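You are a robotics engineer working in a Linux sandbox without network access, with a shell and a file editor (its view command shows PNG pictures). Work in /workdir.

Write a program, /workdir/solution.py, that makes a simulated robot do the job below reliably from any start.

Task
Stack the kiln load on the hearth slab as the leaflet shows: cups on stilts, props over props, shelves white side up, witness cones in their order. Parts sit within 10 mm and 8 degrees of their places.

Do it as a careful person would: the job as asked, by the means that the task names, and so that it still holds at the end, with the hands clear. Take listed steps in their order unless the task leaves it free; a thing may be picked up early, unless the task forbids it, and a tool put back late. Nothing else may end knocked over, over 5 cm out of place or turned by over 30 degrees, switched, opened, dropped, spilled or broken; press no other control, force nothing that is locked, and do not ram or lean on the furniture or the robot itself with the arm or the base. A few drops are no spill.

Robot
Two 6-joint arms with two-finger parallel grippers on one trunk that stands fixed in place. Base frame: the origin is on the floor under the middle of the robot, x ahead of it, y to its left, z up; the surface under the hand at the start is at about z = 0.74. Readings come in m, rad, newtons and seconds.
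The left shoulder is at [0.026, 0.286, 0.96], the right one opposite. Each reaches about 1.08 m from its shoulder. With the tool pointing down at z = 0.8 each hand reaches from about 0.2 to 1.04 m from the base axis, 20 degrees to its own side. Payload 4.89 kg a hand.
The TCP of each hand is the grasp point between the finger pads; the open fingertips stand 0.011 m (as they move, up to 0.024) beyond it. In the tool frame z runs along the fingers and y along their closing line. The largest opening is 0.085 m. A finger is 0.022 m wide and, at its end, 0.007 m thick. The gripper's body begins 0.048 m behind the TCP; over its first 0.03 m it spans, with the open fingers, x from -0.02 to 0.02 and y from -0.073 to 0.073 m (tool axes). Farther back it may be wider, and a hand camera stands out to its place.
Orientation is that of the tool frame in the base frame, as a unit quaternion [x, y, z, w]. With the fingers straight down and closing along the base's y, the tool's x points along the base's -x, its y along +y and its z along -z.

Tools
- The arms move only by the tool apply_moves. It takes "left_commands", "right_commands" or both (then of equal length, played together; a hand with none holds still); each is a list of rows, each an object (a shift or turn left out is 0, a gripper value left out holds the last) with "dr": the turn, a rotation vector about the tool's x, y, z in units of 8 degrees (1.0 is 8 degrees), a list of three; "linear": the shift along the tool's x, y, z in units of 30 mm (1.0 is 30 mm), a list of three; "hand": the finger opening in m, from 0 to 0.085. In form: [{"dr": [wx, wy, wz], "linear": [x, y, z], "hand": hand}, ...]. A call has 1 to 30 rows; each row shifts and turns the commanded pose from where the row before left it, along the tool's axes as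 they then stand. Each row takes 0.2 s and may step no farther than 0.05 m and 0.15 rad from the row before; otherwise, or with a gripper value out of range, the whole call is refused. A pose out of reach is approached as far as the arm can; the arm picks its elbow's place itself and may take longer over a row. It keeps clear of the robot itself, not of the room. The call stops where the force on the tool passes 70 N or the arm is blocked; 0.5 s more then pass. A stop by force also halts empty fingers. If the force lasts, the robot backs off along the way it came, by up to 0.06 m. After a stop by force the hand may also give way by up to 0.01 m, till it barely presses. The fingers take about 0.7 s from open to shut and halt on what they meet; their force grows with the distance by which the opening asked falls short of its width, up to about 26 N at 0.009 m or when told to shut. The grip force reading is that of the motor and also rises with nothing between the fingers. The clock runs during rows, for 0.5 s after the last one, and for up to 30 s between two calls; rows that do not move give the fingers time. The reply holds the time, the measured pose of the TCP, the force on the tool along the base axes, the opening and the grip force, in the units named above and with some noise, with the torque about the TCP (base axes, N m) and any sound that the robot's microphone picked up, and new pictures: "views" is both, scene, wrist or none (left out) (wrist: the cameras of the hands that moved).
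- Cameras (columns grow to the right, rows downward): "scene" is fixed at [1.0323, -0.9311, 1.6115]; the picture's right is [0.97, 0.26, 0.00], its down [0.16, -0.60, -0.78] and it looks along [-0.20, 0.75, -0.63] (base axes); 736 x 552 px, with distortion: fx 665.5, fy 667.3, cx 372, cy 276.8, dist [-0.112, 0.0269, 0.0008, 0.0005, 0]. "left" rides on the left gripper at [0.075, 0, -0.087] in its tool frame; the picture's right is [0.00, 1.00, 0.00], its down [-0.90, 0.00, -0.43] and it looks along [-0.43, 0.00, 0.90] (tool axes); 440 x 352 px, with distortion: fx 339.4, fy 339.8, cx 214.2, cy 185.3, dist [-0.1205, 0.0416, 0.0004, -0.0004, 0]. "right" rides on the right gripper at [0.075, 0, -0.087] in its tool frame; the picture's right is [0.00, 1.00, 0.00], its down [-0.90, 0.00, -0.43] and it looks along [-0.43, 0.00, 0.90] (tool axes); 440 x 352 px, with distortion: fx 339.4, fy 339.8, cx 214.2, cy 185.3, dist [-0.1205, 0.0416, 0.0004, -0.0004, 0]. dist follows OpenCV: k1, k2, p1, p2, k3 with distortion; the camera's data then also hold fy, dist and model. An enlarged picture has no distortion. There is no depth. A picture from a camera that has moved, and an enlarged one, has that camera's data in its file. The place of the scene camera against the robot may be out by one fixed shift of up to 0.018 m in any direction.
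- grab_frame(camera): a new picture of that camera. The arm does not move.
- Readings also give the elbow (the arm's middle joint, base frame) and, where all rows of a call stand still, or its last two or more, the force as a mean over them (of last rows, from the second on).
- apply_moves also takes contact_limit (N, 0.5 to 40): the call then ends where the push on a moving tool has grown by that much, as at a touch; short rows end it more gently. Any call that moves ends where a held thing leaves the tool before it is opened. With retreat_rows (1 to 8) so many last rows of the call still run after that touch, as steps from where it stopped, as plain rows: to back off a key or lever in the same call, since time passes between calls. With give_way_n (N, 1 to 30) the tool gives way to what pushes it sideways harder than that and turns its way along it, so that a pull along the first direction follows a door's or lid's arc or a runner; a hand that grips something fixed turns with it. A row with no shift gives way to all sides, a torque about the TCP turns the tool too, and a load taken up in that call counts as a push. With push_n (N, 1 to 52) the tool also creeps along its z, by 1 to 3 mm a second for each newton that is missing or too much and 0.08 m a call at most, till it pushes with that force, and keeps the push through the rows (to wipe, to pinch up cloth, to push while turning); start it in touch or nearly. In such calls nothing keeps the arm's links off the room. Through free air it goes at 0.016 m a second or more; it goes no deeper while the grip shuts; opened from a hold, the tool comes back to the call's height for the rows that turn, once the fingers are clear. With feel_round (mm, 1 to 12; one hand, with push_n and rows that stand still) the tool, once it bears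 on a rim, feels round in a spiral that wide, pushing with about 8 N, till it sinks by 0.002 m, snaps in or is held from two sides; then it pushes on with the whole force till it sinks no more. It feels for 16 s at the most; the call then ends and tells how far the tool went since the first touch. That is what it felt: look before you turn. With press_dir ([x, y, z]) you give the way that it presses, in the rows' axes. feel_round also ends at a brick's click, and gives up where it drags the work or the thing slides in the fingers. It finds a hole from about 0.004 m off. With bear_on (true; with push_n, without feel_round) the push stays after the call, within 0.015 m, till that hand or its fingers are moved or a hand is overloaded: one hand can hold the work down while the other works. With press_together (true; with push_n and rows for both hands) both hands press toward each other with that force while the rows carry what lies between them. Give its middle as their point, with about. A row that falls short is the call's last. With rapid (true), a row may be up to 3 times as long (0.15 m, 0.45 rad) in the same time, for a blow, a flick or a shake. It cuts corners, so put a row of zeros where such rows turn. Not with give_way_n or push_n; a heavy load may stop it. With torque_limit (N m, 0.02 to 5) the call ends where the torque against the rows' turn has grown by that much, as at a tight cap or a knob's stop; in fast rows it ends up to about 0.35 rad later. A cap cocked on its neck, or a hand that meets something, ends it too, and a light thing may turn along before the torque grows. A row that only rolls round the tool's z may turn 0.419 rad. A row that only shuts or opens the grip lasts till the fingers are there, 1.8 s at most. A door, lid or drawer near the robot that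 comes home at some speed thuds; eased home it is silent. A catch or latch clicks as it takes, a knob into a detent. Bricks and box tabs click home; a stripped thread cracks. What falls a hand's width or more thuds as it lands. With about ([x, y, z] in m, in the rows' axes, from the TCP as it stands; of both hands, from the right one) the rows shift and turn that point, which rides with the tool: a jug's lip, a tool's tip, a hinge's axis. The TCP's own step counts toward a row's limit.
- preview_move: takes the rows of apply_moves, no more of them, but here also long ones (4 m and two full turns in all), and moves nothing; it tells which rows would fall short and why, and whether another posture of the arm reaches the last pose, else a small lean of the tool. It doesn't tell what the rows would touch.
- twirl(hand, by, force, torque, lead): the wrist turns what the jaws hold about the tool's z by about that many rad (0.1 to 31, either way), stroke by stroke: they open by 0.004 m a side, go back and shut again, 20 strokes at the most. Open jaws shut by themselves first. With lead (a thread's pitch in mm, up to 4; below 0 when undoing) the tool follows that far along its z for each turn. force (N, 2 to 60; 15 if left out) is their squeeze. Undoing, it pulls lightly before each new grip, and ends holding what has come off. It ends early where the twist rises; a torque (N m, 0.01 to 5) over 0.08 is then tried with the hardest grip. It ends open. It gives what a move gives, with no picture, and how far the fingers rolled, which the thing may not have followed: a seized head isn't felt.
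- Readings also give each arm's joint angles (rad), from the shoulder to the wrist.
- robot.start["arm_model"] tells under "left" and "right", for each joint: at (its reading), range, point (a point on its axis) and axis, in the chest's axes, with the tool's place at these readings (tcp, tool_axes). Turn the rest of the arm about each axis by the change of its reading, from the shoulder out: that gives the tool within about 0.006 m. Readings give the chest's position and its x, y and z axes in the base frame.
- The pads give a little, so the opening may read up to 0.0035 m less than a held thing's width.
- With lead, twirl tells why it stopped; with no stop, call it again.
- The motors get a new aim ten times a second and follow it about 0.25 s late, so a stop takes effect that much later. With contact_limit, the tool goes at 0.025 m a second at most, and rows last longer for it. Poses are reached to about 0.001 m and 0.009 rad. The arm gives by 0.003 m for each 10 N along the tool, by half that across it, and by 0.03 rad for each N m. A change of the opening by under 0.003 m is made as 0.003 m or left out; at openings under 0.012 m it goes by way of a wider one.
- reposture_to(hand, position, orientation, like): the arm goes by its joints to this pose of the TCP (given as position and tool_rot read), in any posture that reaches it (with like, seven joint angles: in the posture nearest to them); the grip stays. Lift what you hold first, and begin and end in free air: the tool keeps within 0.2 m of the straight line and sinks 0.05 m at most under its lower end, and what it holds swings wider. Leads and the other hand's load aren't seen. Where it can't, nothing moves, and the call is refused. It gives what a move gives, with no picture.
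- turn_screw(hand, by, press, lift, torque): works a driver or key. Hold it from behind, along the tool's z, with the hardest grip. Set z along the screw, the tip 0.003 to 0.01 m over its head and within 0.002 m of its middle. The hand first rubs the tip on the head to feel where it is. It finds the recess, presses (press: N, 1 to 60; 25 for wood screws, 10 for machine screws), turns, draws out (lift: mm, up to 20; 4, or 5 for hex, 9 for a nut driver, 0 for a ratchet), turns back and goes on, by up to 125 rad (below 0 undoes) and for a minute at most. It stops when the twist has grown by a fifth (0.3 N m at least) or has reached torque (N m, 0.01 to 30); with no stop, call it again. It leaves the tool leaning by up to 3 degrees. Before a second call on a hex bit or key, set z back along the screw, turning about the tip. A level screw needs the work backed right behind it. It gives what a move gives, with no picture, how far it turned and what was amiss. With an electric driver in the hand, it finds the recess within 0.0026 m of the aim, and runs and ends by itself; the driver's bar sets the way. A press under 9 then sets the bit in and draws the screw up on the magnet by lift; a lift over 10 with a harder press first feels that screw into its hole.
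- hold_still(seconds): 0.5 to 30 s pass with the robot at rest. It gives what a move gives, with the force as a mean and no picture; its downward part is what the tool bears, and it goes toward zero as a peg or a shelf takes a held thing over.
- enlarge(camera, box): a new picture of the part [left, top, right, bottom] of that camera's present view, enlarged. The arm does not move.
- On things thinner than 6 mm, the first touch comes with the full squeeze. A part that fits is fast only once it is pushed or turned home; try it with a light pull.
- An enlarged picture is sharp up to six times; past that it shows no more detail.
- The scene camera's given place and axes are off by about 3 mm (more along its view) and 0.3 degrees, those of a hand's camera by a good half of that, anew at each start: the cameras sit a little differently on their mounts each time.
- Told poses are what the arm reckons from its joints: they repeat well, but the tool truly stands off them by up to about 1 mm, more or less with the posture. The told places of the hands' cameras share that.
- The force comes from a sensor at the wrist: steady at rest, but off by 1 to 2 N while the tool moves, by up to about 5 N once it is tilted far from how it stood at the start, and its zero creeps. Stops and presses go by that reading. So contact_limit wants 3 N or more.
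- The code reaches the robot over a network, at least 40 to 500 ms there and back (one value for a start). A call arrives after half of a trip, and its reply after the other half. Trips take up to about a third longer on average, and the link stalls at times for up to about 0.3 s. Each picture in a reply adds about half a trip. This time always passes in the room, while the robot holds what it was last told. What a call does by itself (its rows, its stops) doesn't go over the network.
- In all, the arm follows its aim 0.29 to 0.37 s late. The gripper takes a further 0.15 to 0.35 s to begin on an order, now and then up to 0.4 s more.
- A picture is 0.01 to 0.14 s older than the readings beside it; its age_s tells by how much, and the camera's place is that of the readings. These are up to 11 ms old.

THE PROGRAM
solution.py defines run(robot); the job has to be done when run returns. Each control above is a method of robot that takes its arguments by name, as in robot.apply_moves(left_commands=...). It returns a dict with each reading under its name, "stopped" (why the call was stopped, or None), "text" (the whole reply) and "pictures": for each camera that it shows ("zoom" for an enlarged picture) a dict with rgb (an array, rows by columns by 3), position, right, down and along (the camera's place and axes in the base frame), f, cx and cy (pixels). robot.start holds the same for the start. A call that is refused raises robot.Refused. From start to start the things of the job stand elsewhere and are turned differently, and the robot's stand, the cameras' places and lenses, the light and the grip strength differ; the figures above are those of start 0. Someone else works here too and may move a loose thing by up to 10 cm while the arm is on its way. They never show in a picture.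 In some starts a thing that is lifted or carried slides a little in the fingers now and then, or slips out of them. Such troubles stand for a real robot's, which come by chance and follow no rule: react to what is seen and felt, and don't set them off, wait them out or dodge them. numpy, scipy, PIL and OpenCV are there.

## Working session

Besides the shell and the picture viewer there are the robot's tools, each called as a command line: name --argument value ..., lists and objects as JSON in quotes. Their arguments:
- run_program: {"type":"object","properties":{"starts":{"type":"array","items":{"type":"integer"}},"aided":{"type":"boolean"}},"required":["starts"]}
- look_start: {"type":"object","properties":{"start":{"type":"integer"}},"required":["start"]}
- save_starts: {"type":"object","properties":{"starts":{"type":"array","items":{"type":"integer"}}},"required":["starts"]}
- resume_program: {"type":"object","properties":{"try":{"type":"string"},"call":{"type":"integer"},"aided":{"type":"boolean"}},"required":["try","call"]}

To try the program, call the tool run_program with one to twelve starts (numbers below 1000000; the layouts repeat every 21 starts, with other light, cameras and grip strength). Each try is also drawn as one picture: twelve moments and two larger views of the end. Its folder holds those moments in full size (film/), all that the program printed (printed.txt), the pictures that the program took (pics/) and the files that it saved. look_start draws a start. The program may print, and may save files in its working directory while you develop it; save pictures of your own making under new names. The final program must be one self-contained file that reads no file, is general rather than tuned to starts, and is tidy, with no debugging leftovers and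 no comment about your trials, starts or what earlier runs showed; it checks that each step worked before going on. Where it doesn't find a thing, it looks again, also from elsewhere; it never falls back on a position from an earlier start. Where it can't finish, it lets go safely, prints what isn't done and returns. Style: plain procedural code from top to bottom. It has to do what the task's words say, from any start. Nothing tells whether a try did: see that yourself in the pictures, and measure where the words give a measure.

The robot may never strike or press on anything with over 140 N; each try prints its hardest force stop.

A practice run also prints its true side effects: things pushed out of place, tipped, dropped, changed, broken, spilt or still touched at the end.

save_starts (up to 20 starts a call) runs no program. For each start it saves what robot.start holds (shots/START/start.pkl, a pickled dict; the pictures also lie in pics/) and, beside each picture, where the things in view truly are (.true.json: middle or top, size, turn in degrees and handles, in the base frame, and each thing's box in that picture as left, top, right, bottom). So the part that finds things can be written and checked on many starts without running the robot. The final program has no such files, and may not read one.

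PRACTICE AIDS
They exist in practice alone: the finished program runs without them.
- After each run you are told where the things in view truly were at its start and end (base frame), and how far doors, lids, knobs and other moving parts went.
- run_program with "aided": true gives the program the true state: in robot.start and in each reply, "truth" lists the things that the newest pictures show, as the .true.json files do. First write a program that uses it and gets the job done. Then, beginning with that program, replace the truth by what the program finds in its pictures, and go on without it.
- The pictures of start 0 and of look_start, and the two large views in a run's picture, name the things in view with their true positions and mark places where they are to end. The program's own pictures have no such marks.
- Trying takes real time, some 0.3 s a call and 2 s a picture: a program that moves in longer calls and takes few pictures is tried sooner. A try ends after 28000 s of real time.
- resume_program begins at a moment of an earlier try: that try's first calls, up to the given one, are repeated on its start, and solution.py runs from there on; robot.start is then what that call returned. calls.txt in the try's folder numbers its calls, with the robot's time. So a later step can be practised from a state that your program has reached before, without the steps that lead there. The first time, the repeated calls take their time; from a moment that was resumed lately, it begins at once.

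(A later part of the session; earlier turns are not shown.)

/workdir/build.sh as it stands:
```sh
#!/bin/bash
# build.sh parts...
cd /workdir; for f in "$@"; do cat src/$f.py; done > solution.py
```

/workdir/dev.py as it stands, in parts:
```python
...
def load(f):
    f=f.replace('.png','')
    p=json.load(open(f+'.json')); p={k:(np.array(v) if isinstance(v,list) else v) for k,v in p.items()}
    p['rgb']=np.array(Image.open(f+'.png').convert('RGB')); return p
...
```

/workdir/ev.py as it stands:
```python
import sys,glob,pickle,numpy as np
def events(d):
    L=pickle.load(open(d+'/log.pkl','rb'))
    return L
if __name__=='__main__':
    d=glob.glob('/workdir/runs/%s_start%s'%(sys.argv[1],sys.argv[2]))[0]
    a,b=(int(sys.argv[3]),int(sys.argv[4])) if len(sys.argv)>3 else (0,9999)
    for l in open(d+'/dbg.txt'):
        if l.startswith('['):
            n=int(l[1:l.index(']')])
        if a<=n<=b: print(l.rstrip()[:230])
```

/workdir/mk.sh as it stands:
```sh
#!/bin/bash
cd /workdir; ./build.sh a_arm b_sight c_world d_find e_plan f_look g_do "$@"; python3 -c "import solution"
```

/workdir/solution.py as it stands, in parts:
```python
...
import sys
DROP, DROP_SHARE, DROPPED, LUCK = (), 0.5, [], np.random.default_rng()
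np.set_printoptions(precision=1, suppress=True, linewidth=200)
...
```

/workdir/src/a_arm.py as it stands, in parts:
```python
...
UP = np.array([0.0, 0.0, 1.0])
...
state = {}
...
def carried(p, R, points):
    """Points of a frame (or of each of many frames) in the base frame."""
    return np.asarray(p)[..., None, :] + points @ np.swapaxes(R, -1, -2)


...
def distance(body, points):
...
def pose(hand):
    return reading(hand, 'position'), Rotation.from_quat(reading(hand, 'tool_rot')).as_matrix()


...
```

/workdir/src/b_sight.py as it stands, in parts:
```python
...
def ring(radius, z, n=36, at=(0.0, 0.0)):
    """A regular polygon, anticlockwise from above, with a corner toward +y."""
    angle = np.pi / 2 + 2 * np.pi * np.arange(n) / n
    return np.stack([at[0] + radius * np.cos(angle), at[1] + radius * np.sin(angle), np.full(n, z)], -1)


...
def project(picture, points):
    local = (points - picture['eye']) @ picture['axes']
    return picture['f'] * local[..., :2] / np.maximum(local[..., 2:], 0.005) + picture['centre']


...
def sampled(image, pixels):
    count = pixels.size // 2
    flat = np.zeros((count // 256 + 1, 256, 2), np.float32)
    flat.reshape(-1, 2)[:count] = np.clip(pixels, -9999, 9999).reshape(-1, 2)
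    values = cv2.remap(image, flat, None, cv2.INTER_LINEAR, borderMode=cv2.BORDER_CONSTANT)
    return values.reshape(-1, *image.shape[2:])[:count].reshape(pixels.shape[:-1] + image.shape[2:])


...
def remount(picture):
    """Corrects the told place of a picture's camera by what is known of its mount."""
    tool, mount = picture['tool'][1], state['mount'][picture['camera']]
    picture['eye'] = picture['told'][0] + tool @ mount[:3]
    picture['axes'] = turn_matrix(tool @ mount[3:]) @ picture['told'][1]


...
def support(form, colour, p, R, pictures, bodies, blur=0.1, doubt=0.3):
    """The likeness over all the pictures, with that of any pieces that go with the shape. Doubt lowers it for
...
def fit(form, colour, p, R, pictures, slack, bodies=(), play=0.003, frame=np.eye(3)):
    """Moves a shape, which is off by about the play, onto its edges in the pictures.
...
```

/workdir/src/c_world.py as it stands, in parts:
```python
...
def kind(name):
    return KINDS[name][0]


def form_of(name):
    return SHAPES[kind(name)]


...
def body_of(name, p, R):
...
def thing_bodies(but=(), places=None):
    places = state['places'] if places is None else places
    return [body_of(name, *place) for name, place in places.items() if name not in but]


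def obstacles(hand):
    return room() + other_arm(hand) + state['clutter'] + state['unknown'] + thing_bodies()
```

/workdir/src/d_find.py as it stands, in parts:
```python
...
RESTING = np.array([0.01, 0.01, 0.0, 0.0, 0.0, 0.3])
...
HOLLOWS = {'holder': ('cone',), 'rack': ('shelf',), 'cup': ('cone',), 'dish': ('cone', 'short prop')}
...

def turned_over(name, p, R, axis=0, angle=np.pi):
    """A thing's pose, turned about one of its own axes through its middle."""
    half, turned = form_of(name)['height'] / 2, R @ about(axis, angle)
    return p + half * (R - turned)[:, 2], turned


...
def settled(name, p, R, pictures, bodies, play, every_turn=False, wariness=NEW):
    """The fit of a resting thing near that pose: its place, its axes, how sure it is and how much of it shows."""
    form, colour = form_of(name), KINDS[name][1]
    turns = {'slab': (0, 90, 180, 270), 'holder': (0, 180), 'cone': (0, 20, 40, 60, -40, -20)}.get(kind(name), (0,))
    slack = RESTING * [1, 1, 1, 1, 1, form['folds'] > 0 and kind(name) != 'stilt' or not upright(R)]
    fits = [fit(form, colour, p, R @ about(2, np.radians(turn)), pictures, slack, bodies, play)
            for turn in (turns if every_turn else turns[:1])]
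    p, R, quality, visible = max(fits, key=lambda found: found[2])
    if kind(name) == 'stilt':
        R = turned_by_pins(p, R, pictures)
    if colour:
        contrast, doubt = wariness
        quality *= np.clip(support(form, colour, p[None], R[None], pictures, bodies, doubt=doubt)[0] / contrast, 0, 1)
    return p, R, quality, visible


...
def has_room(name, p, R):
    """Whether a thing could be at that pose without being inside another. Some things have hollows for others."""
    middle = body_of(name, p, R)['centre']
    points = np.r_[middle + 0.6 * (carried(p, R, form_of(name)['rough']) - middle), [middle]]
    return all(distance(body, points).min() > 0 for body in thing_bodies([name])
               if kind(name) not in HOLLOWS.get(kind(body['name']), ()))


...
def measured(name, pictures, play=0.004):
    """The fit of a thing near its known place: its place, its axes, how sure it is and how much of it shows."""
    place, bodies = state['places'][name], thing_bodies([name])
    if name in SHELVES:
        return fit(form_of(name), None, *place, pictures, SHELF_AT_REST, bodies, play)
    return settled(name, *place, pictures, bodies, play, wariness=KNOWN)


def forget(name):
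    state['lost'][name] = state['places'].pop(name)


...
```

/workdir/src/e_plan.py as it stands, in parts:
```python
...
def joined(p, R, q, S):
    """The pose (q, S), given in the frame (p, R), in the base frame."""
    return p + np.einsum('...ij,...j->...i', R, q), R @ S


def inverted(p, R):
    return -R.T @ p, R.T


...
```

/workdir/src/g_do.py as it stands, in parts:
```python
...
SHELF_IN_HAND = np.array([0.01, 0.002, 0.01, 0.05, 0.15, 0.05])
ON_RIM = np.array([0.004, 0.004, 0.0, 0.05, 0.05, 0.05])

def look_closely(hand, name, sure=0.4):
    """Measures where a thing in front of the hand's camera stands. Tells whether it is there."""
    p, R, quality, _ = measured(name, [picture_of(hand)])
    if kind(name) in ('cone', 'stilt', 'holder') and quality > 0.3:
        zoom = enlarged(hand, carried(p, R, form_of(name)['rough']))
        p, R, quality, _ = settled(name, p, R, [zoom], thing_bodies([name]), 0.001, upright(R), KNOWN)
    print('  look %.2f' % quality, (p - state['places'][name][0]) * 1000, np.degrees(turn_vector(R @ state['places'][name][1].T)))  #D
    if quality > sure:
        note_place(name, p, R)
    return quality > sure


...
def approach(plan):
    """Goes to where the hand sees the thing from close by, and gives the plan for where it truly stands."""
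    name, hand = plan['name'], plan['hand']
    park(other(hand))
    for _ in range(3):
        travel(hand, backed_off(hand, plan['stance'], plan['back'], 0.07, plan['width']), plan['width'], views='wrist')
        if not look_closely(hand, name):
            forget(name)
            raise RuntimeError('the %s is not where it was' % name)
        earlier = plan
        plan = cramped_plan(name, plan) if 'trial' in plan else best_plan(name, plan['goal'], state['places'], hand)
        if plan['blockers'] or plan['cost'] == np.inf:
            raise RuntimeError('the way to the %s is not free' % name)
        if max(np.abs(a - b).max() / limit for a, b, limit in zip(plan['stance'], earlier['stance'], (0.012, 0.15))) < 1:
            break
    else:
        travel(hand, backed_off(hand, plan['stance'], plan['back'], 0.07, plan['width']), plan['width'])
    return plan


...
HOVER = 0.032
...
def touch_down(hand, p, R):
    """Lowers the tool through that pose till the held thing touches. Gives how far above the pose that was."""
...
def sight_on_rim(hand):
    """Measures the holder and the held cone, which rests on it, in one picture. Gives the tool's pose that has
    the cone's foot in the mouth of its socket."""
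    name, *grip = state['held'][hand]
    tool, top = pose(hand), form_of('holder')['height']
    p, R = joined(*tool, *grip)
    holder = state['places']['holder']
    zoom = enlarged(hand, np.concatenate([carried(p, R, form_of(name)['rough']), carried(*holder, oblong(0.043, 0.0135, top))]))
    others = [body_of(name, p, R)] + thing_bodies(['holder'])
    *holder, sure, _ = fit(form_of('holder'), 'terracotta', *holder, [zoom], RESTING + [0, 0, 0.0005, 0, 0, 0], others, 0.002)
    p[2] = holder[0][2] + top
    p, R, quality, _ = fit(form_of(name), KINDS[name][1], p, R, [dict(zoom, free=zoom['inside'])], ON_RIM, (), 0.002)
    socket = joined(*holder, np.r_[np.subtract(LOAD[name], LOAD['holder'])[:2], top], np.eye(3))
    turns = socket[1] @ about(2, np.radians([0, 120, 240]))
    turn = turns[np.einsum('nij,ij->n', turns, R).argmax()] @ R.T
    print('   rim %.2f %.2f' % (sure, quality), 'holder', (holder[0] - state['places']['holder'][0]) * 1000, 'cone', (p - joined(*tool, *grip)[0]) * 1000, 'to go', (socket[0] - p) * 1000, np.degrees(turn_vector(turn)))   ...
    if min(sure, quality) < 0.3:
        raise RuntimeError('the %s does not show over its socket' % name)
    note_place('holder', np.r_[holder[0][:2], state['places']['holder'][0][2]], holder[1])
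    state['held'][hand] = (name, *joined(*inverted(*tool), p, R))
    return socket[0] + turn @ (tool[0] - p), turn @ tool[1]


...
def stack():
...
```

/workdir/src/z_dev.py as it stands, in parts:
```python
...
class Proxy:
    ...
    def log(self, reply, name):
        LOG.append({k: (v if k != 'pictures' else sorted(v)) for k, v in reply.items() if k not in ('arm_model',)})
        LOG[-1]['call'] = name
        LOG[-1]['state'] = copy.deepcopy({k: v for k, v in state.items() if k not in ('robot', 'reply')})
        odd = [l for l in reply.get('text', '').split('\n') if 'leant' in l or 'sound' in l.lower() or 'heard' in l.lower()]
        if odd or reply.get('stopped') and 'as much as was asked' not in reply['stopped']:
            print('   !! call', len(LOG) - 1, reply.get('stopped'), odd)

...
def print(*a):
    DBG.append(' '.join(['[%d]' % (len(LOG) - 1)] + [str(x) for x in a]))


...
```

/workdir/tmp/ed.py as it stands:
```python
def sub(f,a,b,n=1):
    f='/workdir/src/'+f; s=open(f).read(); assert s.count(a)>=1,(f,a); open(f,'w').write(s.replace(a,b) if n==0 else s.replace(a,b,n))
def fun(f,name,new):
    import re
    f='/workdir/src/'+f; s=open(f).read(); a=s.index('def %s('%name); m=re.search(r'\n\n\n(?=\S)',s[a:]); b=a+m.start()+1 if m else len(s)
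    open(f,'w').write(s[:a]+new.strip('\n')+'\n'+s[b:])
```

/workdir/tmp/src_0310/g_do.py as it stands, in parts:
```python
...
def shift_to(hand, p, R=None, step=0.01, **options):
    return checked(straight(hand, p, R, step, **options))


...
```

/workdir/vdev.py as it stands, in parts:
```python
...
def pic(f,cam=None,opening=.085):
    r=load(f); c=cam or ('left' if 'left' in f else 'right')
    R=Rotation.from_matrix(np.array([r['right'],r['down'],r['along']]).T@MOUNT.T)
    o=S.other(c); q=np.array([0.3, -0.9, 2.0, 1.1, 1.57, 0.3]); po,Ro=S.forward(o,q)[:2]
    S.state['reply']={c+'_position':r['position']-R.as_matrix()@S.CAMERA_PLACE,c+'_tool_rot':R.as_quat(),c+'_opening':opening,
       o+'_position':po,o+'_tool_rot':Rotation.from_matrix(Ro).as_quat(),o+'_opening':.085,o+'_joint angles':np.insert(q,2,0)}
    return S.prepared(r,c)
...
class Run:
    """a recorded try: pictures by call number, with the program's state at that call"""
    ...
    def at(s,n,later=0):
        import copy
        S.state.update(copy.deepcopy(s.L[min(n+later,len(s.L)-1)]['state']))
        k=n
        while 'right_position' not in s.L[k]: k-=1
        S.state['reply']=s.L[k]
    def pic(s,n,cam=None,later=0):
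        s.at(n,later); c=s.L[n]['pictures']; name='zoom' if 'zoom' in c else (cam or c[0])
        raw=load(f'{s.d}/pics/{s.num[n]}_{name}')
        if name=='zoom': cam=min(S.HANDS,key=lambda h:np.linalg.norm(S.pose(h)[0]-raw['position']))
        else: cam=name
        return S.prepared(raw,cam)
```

```bash
cd /workdir && python3 - <<'E'
exec(open('tmp/ed.py').read())
sub('d_find.py',"""        contrast, doubt = wariness
        quality *= np.clip(support(form, colour, p[None], R[None], pictures, bodies, doubt=doubt)[0] / contrast, 0, 1)
""","""        contrast, doubt = wariness
        apart = [body for body in bodies if not fits_into(body['name'], name)]
        quality *= np.clip(support(form, colour, p[None], R[None], pictures, apart, doubt=doubt)[0] / contrast, 0, 1)
""")
sub('d_find.py',"""def turned_over(""","""def fits_into(name, host):
    return kind(name) in HOLLOWS.get(kind(host), ())


def turned_over(""")
sub('d_find.py',"""    return all(distance(body, points).min() > 0 for body in thing_bodies([name])
               if kind(name) not in HOLLOWS.get(kind(body['name']), ()))""","""    return all(distance(body, points).min() > 0 for body in thing_bodies([name])
               if not fits_into(name, body['name']) and not fits_into(body['name'], name))""")
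sub('d_find.py',"""    place, bodies = state['places'][name], thing_bodies([name])
""","""    place, bodies = state['places'][name], thing_bodies([name]) + held_bodies()
""")
sub('c_world.py',"""def obstacles(hand):""","""def held_bodies():
    return [body_of(name, *joined(*pose(hand), *grip)) for hand, (name, *grip) in state['held'].items()]


def obstacles(hand):""")
sub('g_do.py',"""    others = [body_of(name, p, R)] + thing_bodies(['holder'])
    *holder, sure, _ = fit(form_of('holder'), 'terracotta', *holder, [zoom], RESTING + [0, 0, 0.0005, 0, 0, 0], others, 0.002)
""","""    fits = [fit(form_of('holder'), 'terracotta', holder[0] + offset, holder[1], [zoom], ON_SHELF,
                thing_bodies(['holder']) + held_bodies(), 0.002) for offset in [0.0, *ring(0.001, 0, 4)]]
    *holder, sure, _ = max(fits, key=lambda option: option[2])
""")
sub('g_do.py',"""ON_RIM = """,'''ON_SHELF = np.array([0.003, 0.003, 0.0005, 0.0, 0.0, 0.05])
ON_RIM = ''')
sub('g_do.py',"""    for _ in range(3):
        high = touch_down(hand, p + 0.0035""","""    for _ in range(3):
        shift_to(hand, p + HOVER * UP, R, views='wrist')
        on_holder = joined(*inverted(*state['places']['holder']), p, R)
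        if not look_closely(hand, 'holder'):
            forget('holder')
            raise RuntimeError('the holder is not where it was')
        p, R = joined(*state['places']['holder'], *on_holder)
        high = touch_down(hand, p + 0.0035""")
E
./mk.sh z_dev; python3 - <<'E'
from vdev import *
np.set_printoptions(precision=1,suppress=True)
r=Run('042_start132')
P=r.pic(284); print(S.measured('holder',[P])[2:])
P=r.pic(179); print(S.measured('holder',[P])[2:])
E
grep -n "held\b\|state\['held'\]" src/g_do.py | head -40
```

```text
(np.float64(0.9255580988453574), np.float64(0.6635802469135802))
(np.float64(0.9379559982263217), np.float64(0.4225352112676056))
25:    """The fit of a held thing that should have this pose, but may have slid down or out along the fingers."""
44:def look_at_held(hand):
46:    name, *grip = state['held'][hand]
55:    print('  held %.2f' % quality, slid, (at - p) @ tool[1] * 1000, np.degrees(turn_vector(axes @ R.T)) @ tool[1], 'open %.1f' % (1000 * opening(hand)))  #D
57:        state['held'][hand] = (name, *joined(*inverted(*tool), at, axes))
114:    state['held'][hand] = (name, at + missed_by, axes)
137:    """The best pose of the tool that puts the held thing at the goal, or None where there is no room for any."""
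138:    name, *grip = state['held'][hand]
148:    """A free place on the table for the held thing."""
152:    raise RuntimeError('there is no room to put the %s down' % state['held'][hand][0])
160:    """Lowers the tool through that pose till the held thing touches. Gives how far above the pose that was."""
169:    if not grips(hand, state['held'][hand][0]):
170:        raise RuntimeError('the %s has left the fingers' % state['held'][hand][0])
174:    """Measures the holder and the held cone, which rests on it, in one picture. Gives the tool's pose that has
176:    name, *grip = state['held'][hand]
193:    state['held'][hand] = (name, *joined(*inverted(*tool), p, R))
200:    foot, axes = joined(p, R, *state['held'][hand][1:])
243:    name, *grip = state['held'].pop(hand)
252:    """Whether a held thing is a cone that lay flat. It would spring out of the fingers if it were pressed down."""
257:    name = state['held'][hand][0]
266:            look_at_held(hand)
293:        if hand in state['held'] and not grips(hand, state['held'][hand][0]):
294:            name, *grip = state['held'].pop(hand)
296:        for zones, way in (([], UP if hand in state['held'] else -pose(hand)[1][:, 2]), (unsafe_zones(), UP)):
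304:    if state['held']:
306:        (hand, (part, *_)), = state['held'].items()
345:    """Takes the held thing back over the place that it came from."""
346:    name, *grip = state['held'][hand]
352:    name = state['held'][hand][0]
354:    del state['held'][hand]
360:    """Lets go of whatever is still held, and takes the hands away."""
363:            if hand in state['held']:
379:    state.update({'robot': robot, 'places': {}, 'held': {}, 'clutter': [], 'unknown': [], 'grey': {}, 'lens': {},
```

```bash
cd /workdir && python3 - <<'E'
exec(open('tmp/ed.py').read())
sub('c_world.py',"""def held_bodies():
    return [body_of(name, *joined(*pose(hand), *grip)) for hand, (name, *grip) in state['held'].items()]
""",'''def screens(name):
    """The bodies that may hide a part of this thing."""
    held = [body_of(part, *joined(*pose(hand), *grip)) for hand, (part, *grip) in state['held'].items()]
    return thing_bodies([name]) + held
''')
sub('d_find.py',"thing_bodies([name]) + held_bodies()","screens(name)")
sub('g_do.py',"thing_bodies(['holder']) + held_bodies()","screens('holder')")
sub('g_do.py',"[zoom], thing_bodies([name]), 0.001","[zoom], screens(name), 0.001")
E
./mk.sh z_dev; for f in runs/0[2-4]*/dbg.txt; do grep -B12 "left the tool" $f | grep -v TEST | grep -E "^\[[0-9]+\] [a-z].* (right|left) [0-9]|Trouble: a move was stopped: stopped" | tail -4 | cut -c1-90 | sed "s#^#${f:5:12} #"; done; python3 ev.py 042 145 205 245 | cut -c1-170;  python3 ev.py 042 146 115 140 | cut -c1-170
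```

```text
031_start42/ [90] second tall prop right 0.6 tilt 45  
031_start42/ [101] third tall prop right 0.0 tilt 0  
031_start42/ [107] Trouble: a move was stopped: stopped in row 19 (right hand): the held thing left the
031_start44/ [102] third short prop left 10.9 tilt 73 aside {'0': 8.8, '2': 4.1, 'leaflet': 2.5}
031_start44/ [122] first shelf right 2.6 tilt 40  
031_start44/ [128] Trouble: a move was stopped: stopped in row 7 (right hand): the held thing left the 
033_start68/ [67] green cup right 0.0 tilt 12  
033_start68/ [78] first tall prop left 7.0 tilt 62 aside {'0': 11.8, '2': 8.5, 'leaflet': 8.0, 'third t
033_start68/ [80] third tall prop right 0.1 tilt 24 aside 
033_start68/ [87] Trouble: a move was stopped: stopped in row 10 (right hand): the held thing left the 
038_start94/ [21] first stilt right 1.3 tilt 12  
038_start94/ [28] Trouble: a move was stopped: stopped in row 5 (right hand): the held thing left the t
039_start113 [21] first stilt right 1.3 tilt 12  
039_start113 [28] Trouble: a move was stopped: stopped in row 24 (right hand): the held thing left the 
039_start119 [59] green cup right 0.0 tilt 12  
039_start119 [70] first tall prop right 0.1 tilt 12  
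039_start119 [76] Trouble: a move was stopped: stopped in row 5 (right hand): the held thing left the t
039_start123 [190] first short prop right 0.1 tilt 24  
039_start123 [201] second short prop right 0.0 tilt 0  
039_start123 [207] Trouble: a move was stopped: stopped in row 6 (right hand): the held thing left the 
042_start130 [70] first tall prop right 2.5 tilt 45  
042_start130 [82] second tall prop right 0.1 tilt 24  
042_start130 [88] Trouble: a move was stopped: stopped in row 8 (right hand): the held thing left the t
042_start145 [210] first short prop right 0.1 tilt 24  
042_start145 [216] Trouble: a move was stopped: stopped in row 5 (right hand): the held thing left the 
042_start146 [119] first shelf right 2.1 tilt 40  
042_start146 [124] Trouble: a move was stopped: stopped in row 5 (right hand): the held thing left the 
[205]    start [ 0.2 -0.8  0.5]
[206]    end 17 [-0.3 -0.4 -0.3] [ 0.7 -0.2 -0.2]
[209]   look 0.92 [ 1.1 -1.1  0. ] [-0.  -0.  -0.4]
[210]   look 0.93 [-0.6  1.4  0. ] [-0.   0.  -0.2]
[210]   off [-0.1 -0.8  0. ] 119.4
[210] first short prop right 0.1 tilt 24
[211]   look 0.92 [ 0.9 -0.5  0. ] [0. 0. 0.]
[212]   again 0.89 [ 0.3 -0.   0. ]
[214]   grip 23.9 30.6 [-0.1  0.4  0.3]
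[216]    !! call 216 stopped in row 5 (right hand): the held thing left the tool; the commanded pose is now the measured one []
[216] Trouble: a move was stopped: stopped in row 5 (right hand): the held thing left the tool; the commanded pose is now the measured one
[220]    found first short prop 0.80 [667.4 266.5 753.1] tilt 90
[220]    looked 0 []
[220] first short prop right 2.8 tilt 35
[221]   look 0.80 [ 0.7 -0.6 -0. ] [-0. -0.  0.]
[222]   again 0.82 [ 0.4 -0.2  0. ]
[224]   grip 24.4 31.7 [ 0.5 -0.2  0.2]
[227]   held 0.63 False [0.8 0.5 1.6] [-0.   2.3  0. ] open 23.9
[230]   down 2.8 [-0.5  0.4] [ 1.4 -1.1 -1.2]
[232]   look 0.99 [ 3.7 -1.8  0. ] [-0. -0. -0.]
[232]   off [3.3 1.  0. ] -69.8
[232] second short prop right 0.0 tilt 0
[233]   look 0.93 [ 0.1 -1.1  0. ] [ 0. -0. -0.]
[234]   again 0.90 [-0.1  0.2  0. ]
[236]   grip 26.0 34.8 [-0.1 -0.   0.4]
[238]   held 0.76 False [-0.1  1.1  0.1] [ 0.   1.1 -0. ] open 26.0
[241]   down -0.0 [0.5 0.1] [ 0.6 -0.2  1.4]
[243]   look 0.91 [ 1.1 -0.2  0. ] [ 0. -0. -0.]
[243]   off [1.3 0.8 0. ] -100.0
[243] third short prop right 0.0 tilt 0
[244]   look 0.92 [ 0.6 -0.5  0. ] [0. 0. 0.]
[245]   again 0.89 [ 0.3 -0.3  0. ]
[116]   look 0.79 [0.2 1.  0. ] [-0.  0.  0.]
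[116]   off [0.1 1.4 0. ] -39.9
[119]    looked 0 []
[119] first shelf right 2.1 tilt 40
[120]   look 0.88 [-0.5  0.   0.7] [-0.   0.3 -0.1]
[121]   again 0.87 [ 0.6 -0.1  0.1]
[123]   grip 9.2 26.5 [-0.6 -0.2  0.8]
[124]    !! call 124 stopped in row 5 (right hand): the held thing left the tool; the commanded pose is now the measured one []
[124] Trouble: a move was stopped: stopped in row 5 (right hand): the held thing left the tool; the commanded pose is now the measured one
[127]    shelf 0.79 [1024.4 -111.   826.2]
[127]    looked 0 []
[127] first shelf right 2.2 tilt 40
[128]   look 0.95 [-1.3 -0.5  1.1] [-0.1 -0.  -0. ]
[129]   again 0.94 [-0.4 -0.4  1.1]
[131]   grip 9.2 26.6 [-0.1  0.  -0.7]
[137]   held 0.86 False [-1.6 -0.1  0.9] [-0.   0.2 -0.4] open 9.2
[140]   down 0.8 [-0.3 -0.2] [-0.6 -1.1 -2.1]
```

```bash
cd /workdir && python3 - <<'E'
import pickle,glob,numpy as np
np.set_printoptions(precision=3,suppress=True)
for d in sorted(glob.glob('runs/0[2-4]*')):
    try: L=pickle.load(open(d+'/log.pkl','rb'))
    except Exception: continue
    for n,r in enumerate(L):
        if 'left the tool' in str(r.get('stopped')) and r['state'].get('held'):
            h=list(r['state']['held'])[0]; name=r['state']['held'][h][0]
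            k=n
            while k>0 and L[k]['state'].get('held'): k-=1
            print(d[5:],n,name,'since grip %.1f s, %d calls'%(r['t']-L[k]['t'],n-k),'moved',np.array(r[h+'_position'])-L[k][h+'_position'],'z',r[h+'_position'][2],r['stopped'][:18])
E
python3 ev.py 031 44 120 150 | cut -c1-150
```

```text
031_start42 107 third tall prop since grip 6.2 s, 2 calls moved [ 0.237 -0.315  0.152] z 0.9431 stopped in row 19 
031_start44 128 first shelf since grip 2.0 s, 1 calls moved [ 0.    -0.001  0.055] z 0.9627 stopped in row 7 (
033_start68 87 third tall prop since grip 4.5 s, 2 calls moved [-0.102 -0.127  0.05 ] z 0.8441 stopped in row 10 
038_start94 28 first stilt since grip 3.0 s, 2 calls moved [ 0.002 -0.002  0.08 ] z 0.848 stopped in row 5 (
039_start113 28 first stilt since grip 6.7 s, 2 calls moved [0.291 0.089 0.056] z 0.8238 stopped in row 24 
039_start119 76 first tall prop since grip 3.7 s, 2 calls moved [0.054 0.001 0.058] z 0.8519 stopped in row 5 (
039_start123 207 second short prop since grip 4.0 s, 2 calls moved [ 0.068 -0.034  0.115] z 0.894 stopped in row 6 (
042_start130 88 second tall prop since grip 3.6 s, 2 calls moved [ 0.046 -0.137  0.089] z 0.8831 stopped in row 8 (
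042_start145 216 first short prop since grip 3.3 s, 2 calls moved [ 0.034 -0.022  0.074] z 0.8553 stopped in row 5 (
042_start146 124 first shelf since grip 1.9 s, 1 calls moved [-0.    -0.001  0.047] z 0.9555 stopped in row 5 (
[120]   down 0.1 [ 0.1 -0.2] [ 1.4 -1.7  2.4]
[122]   look 0.90 [1.2 0.1 0. ] [-0.  0. -0.]
[122]   off [ 1.2 -0.   0. ] -150.2
[122] first shelf right 2.6 tilt 40
[124]   look 0.90 [-1.2 -1.1  0.1] [-0.1  0.  -0.1]
[127]   grip 9.2 21.3 [0.5 0.6 0.3]
[128]    !! call 128 stopped in row 7 (right hand): the held thing left the tool; the commanded pose is now the measured one []
[128] Trouble: a move was stopped: stopped in row 7 (right hand): the held thing left the tool; the commanded pose is now the measured one
[130]    looked 0 ['first shelf']
[132]    looked 1 ['first shelf']
[140]    looked 2 ['first shelf']
[148]    looked 3 ['first shelf']
[148] Trouble: the first shelf was not found
[150]    looked 0 ['first shelf']
```

```bash
cd /workdir && python3 - <<'E'
from vdev import *
ims=[]
for d in sorted(glob.glob('runs/042_*')):
    r=Run(d[5:])
    ns=[n for n in sorted(r.num) if n>0][:8]
    r.at(40); place=S.state['places']['leaflet']; mount=S.state['mount']
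    best=None
    for n in ns:
        P=r.pic(n); S.state['mount']=mount; S.remount(P)
        g=np.stack(np.meshgrid(np.linspace(-.21,.21,480),np.linspace(.15,-.15,343),[0.002]),-1)[:,:,0]
        px=S.project(P,S.carried(*place,g.reshape(-1,3))).reshape(343,480,2)
        sc=S.sampled(P['free'],px).mean()*np.linalg.norm(px[170,400]-px[170,80])**.3
        if best is None or sc>best[0]: best=(sc,S.sampled(P['rgb'],px))
    ims.append(best[1].astype(np.uint8))
Image.fromarray(np.vstack([np.hstack(ims[i:i+4]) for i in (0,4,8)])).save('tmp/o.png')
E
```

```text
(no output)
```

View /workdir/tmp/o.png

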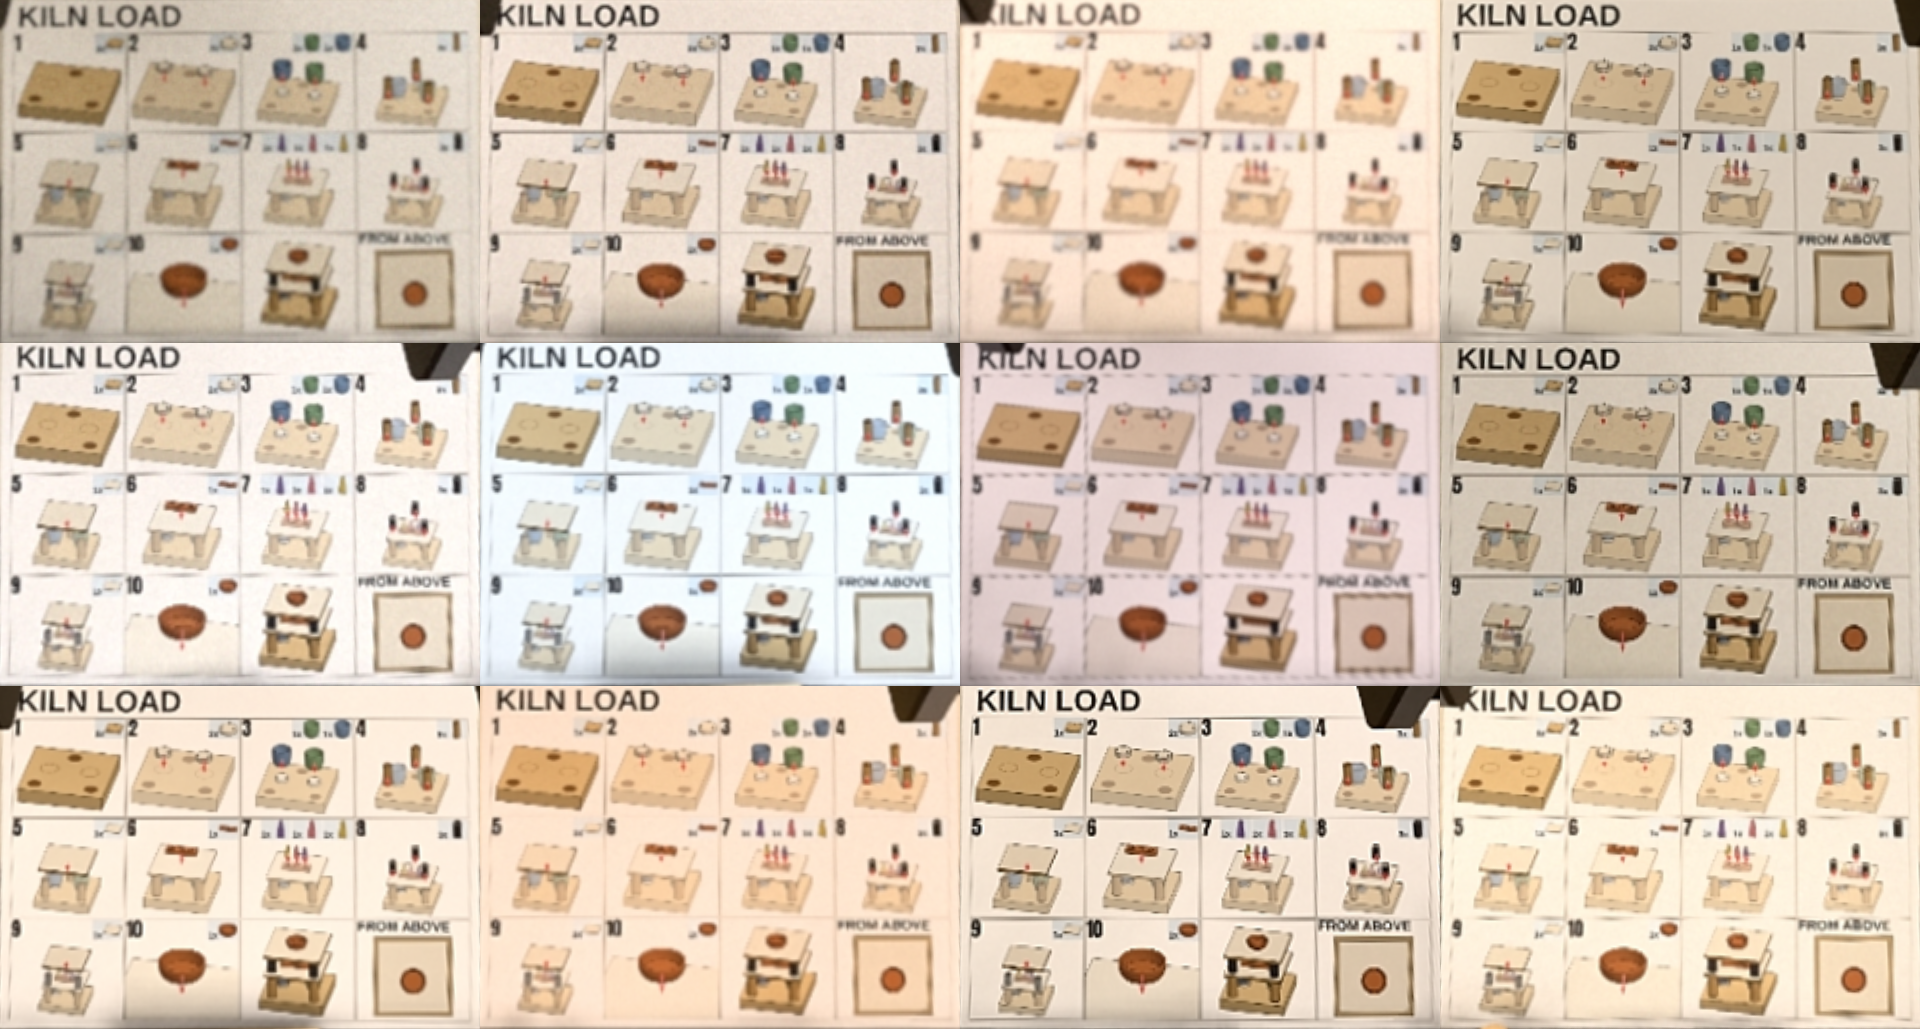

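```bash
cd /workdir && ./mk.sh z_dev && sed -i "s/^DROP, DROP_SHARE, DROPPED, LUCK = (), 0.5/DROP, DROP_SHARE, DROPPED, LUCK = ('stilt','prop'), 0.25/" solution.py && grep -n "^DROP" solution.py
```

```text
1995:DROP, DROP_SHARE, DROPPED, LUCK = ('stilt','prop'), 0.25, [], np.random.default_rng()
```

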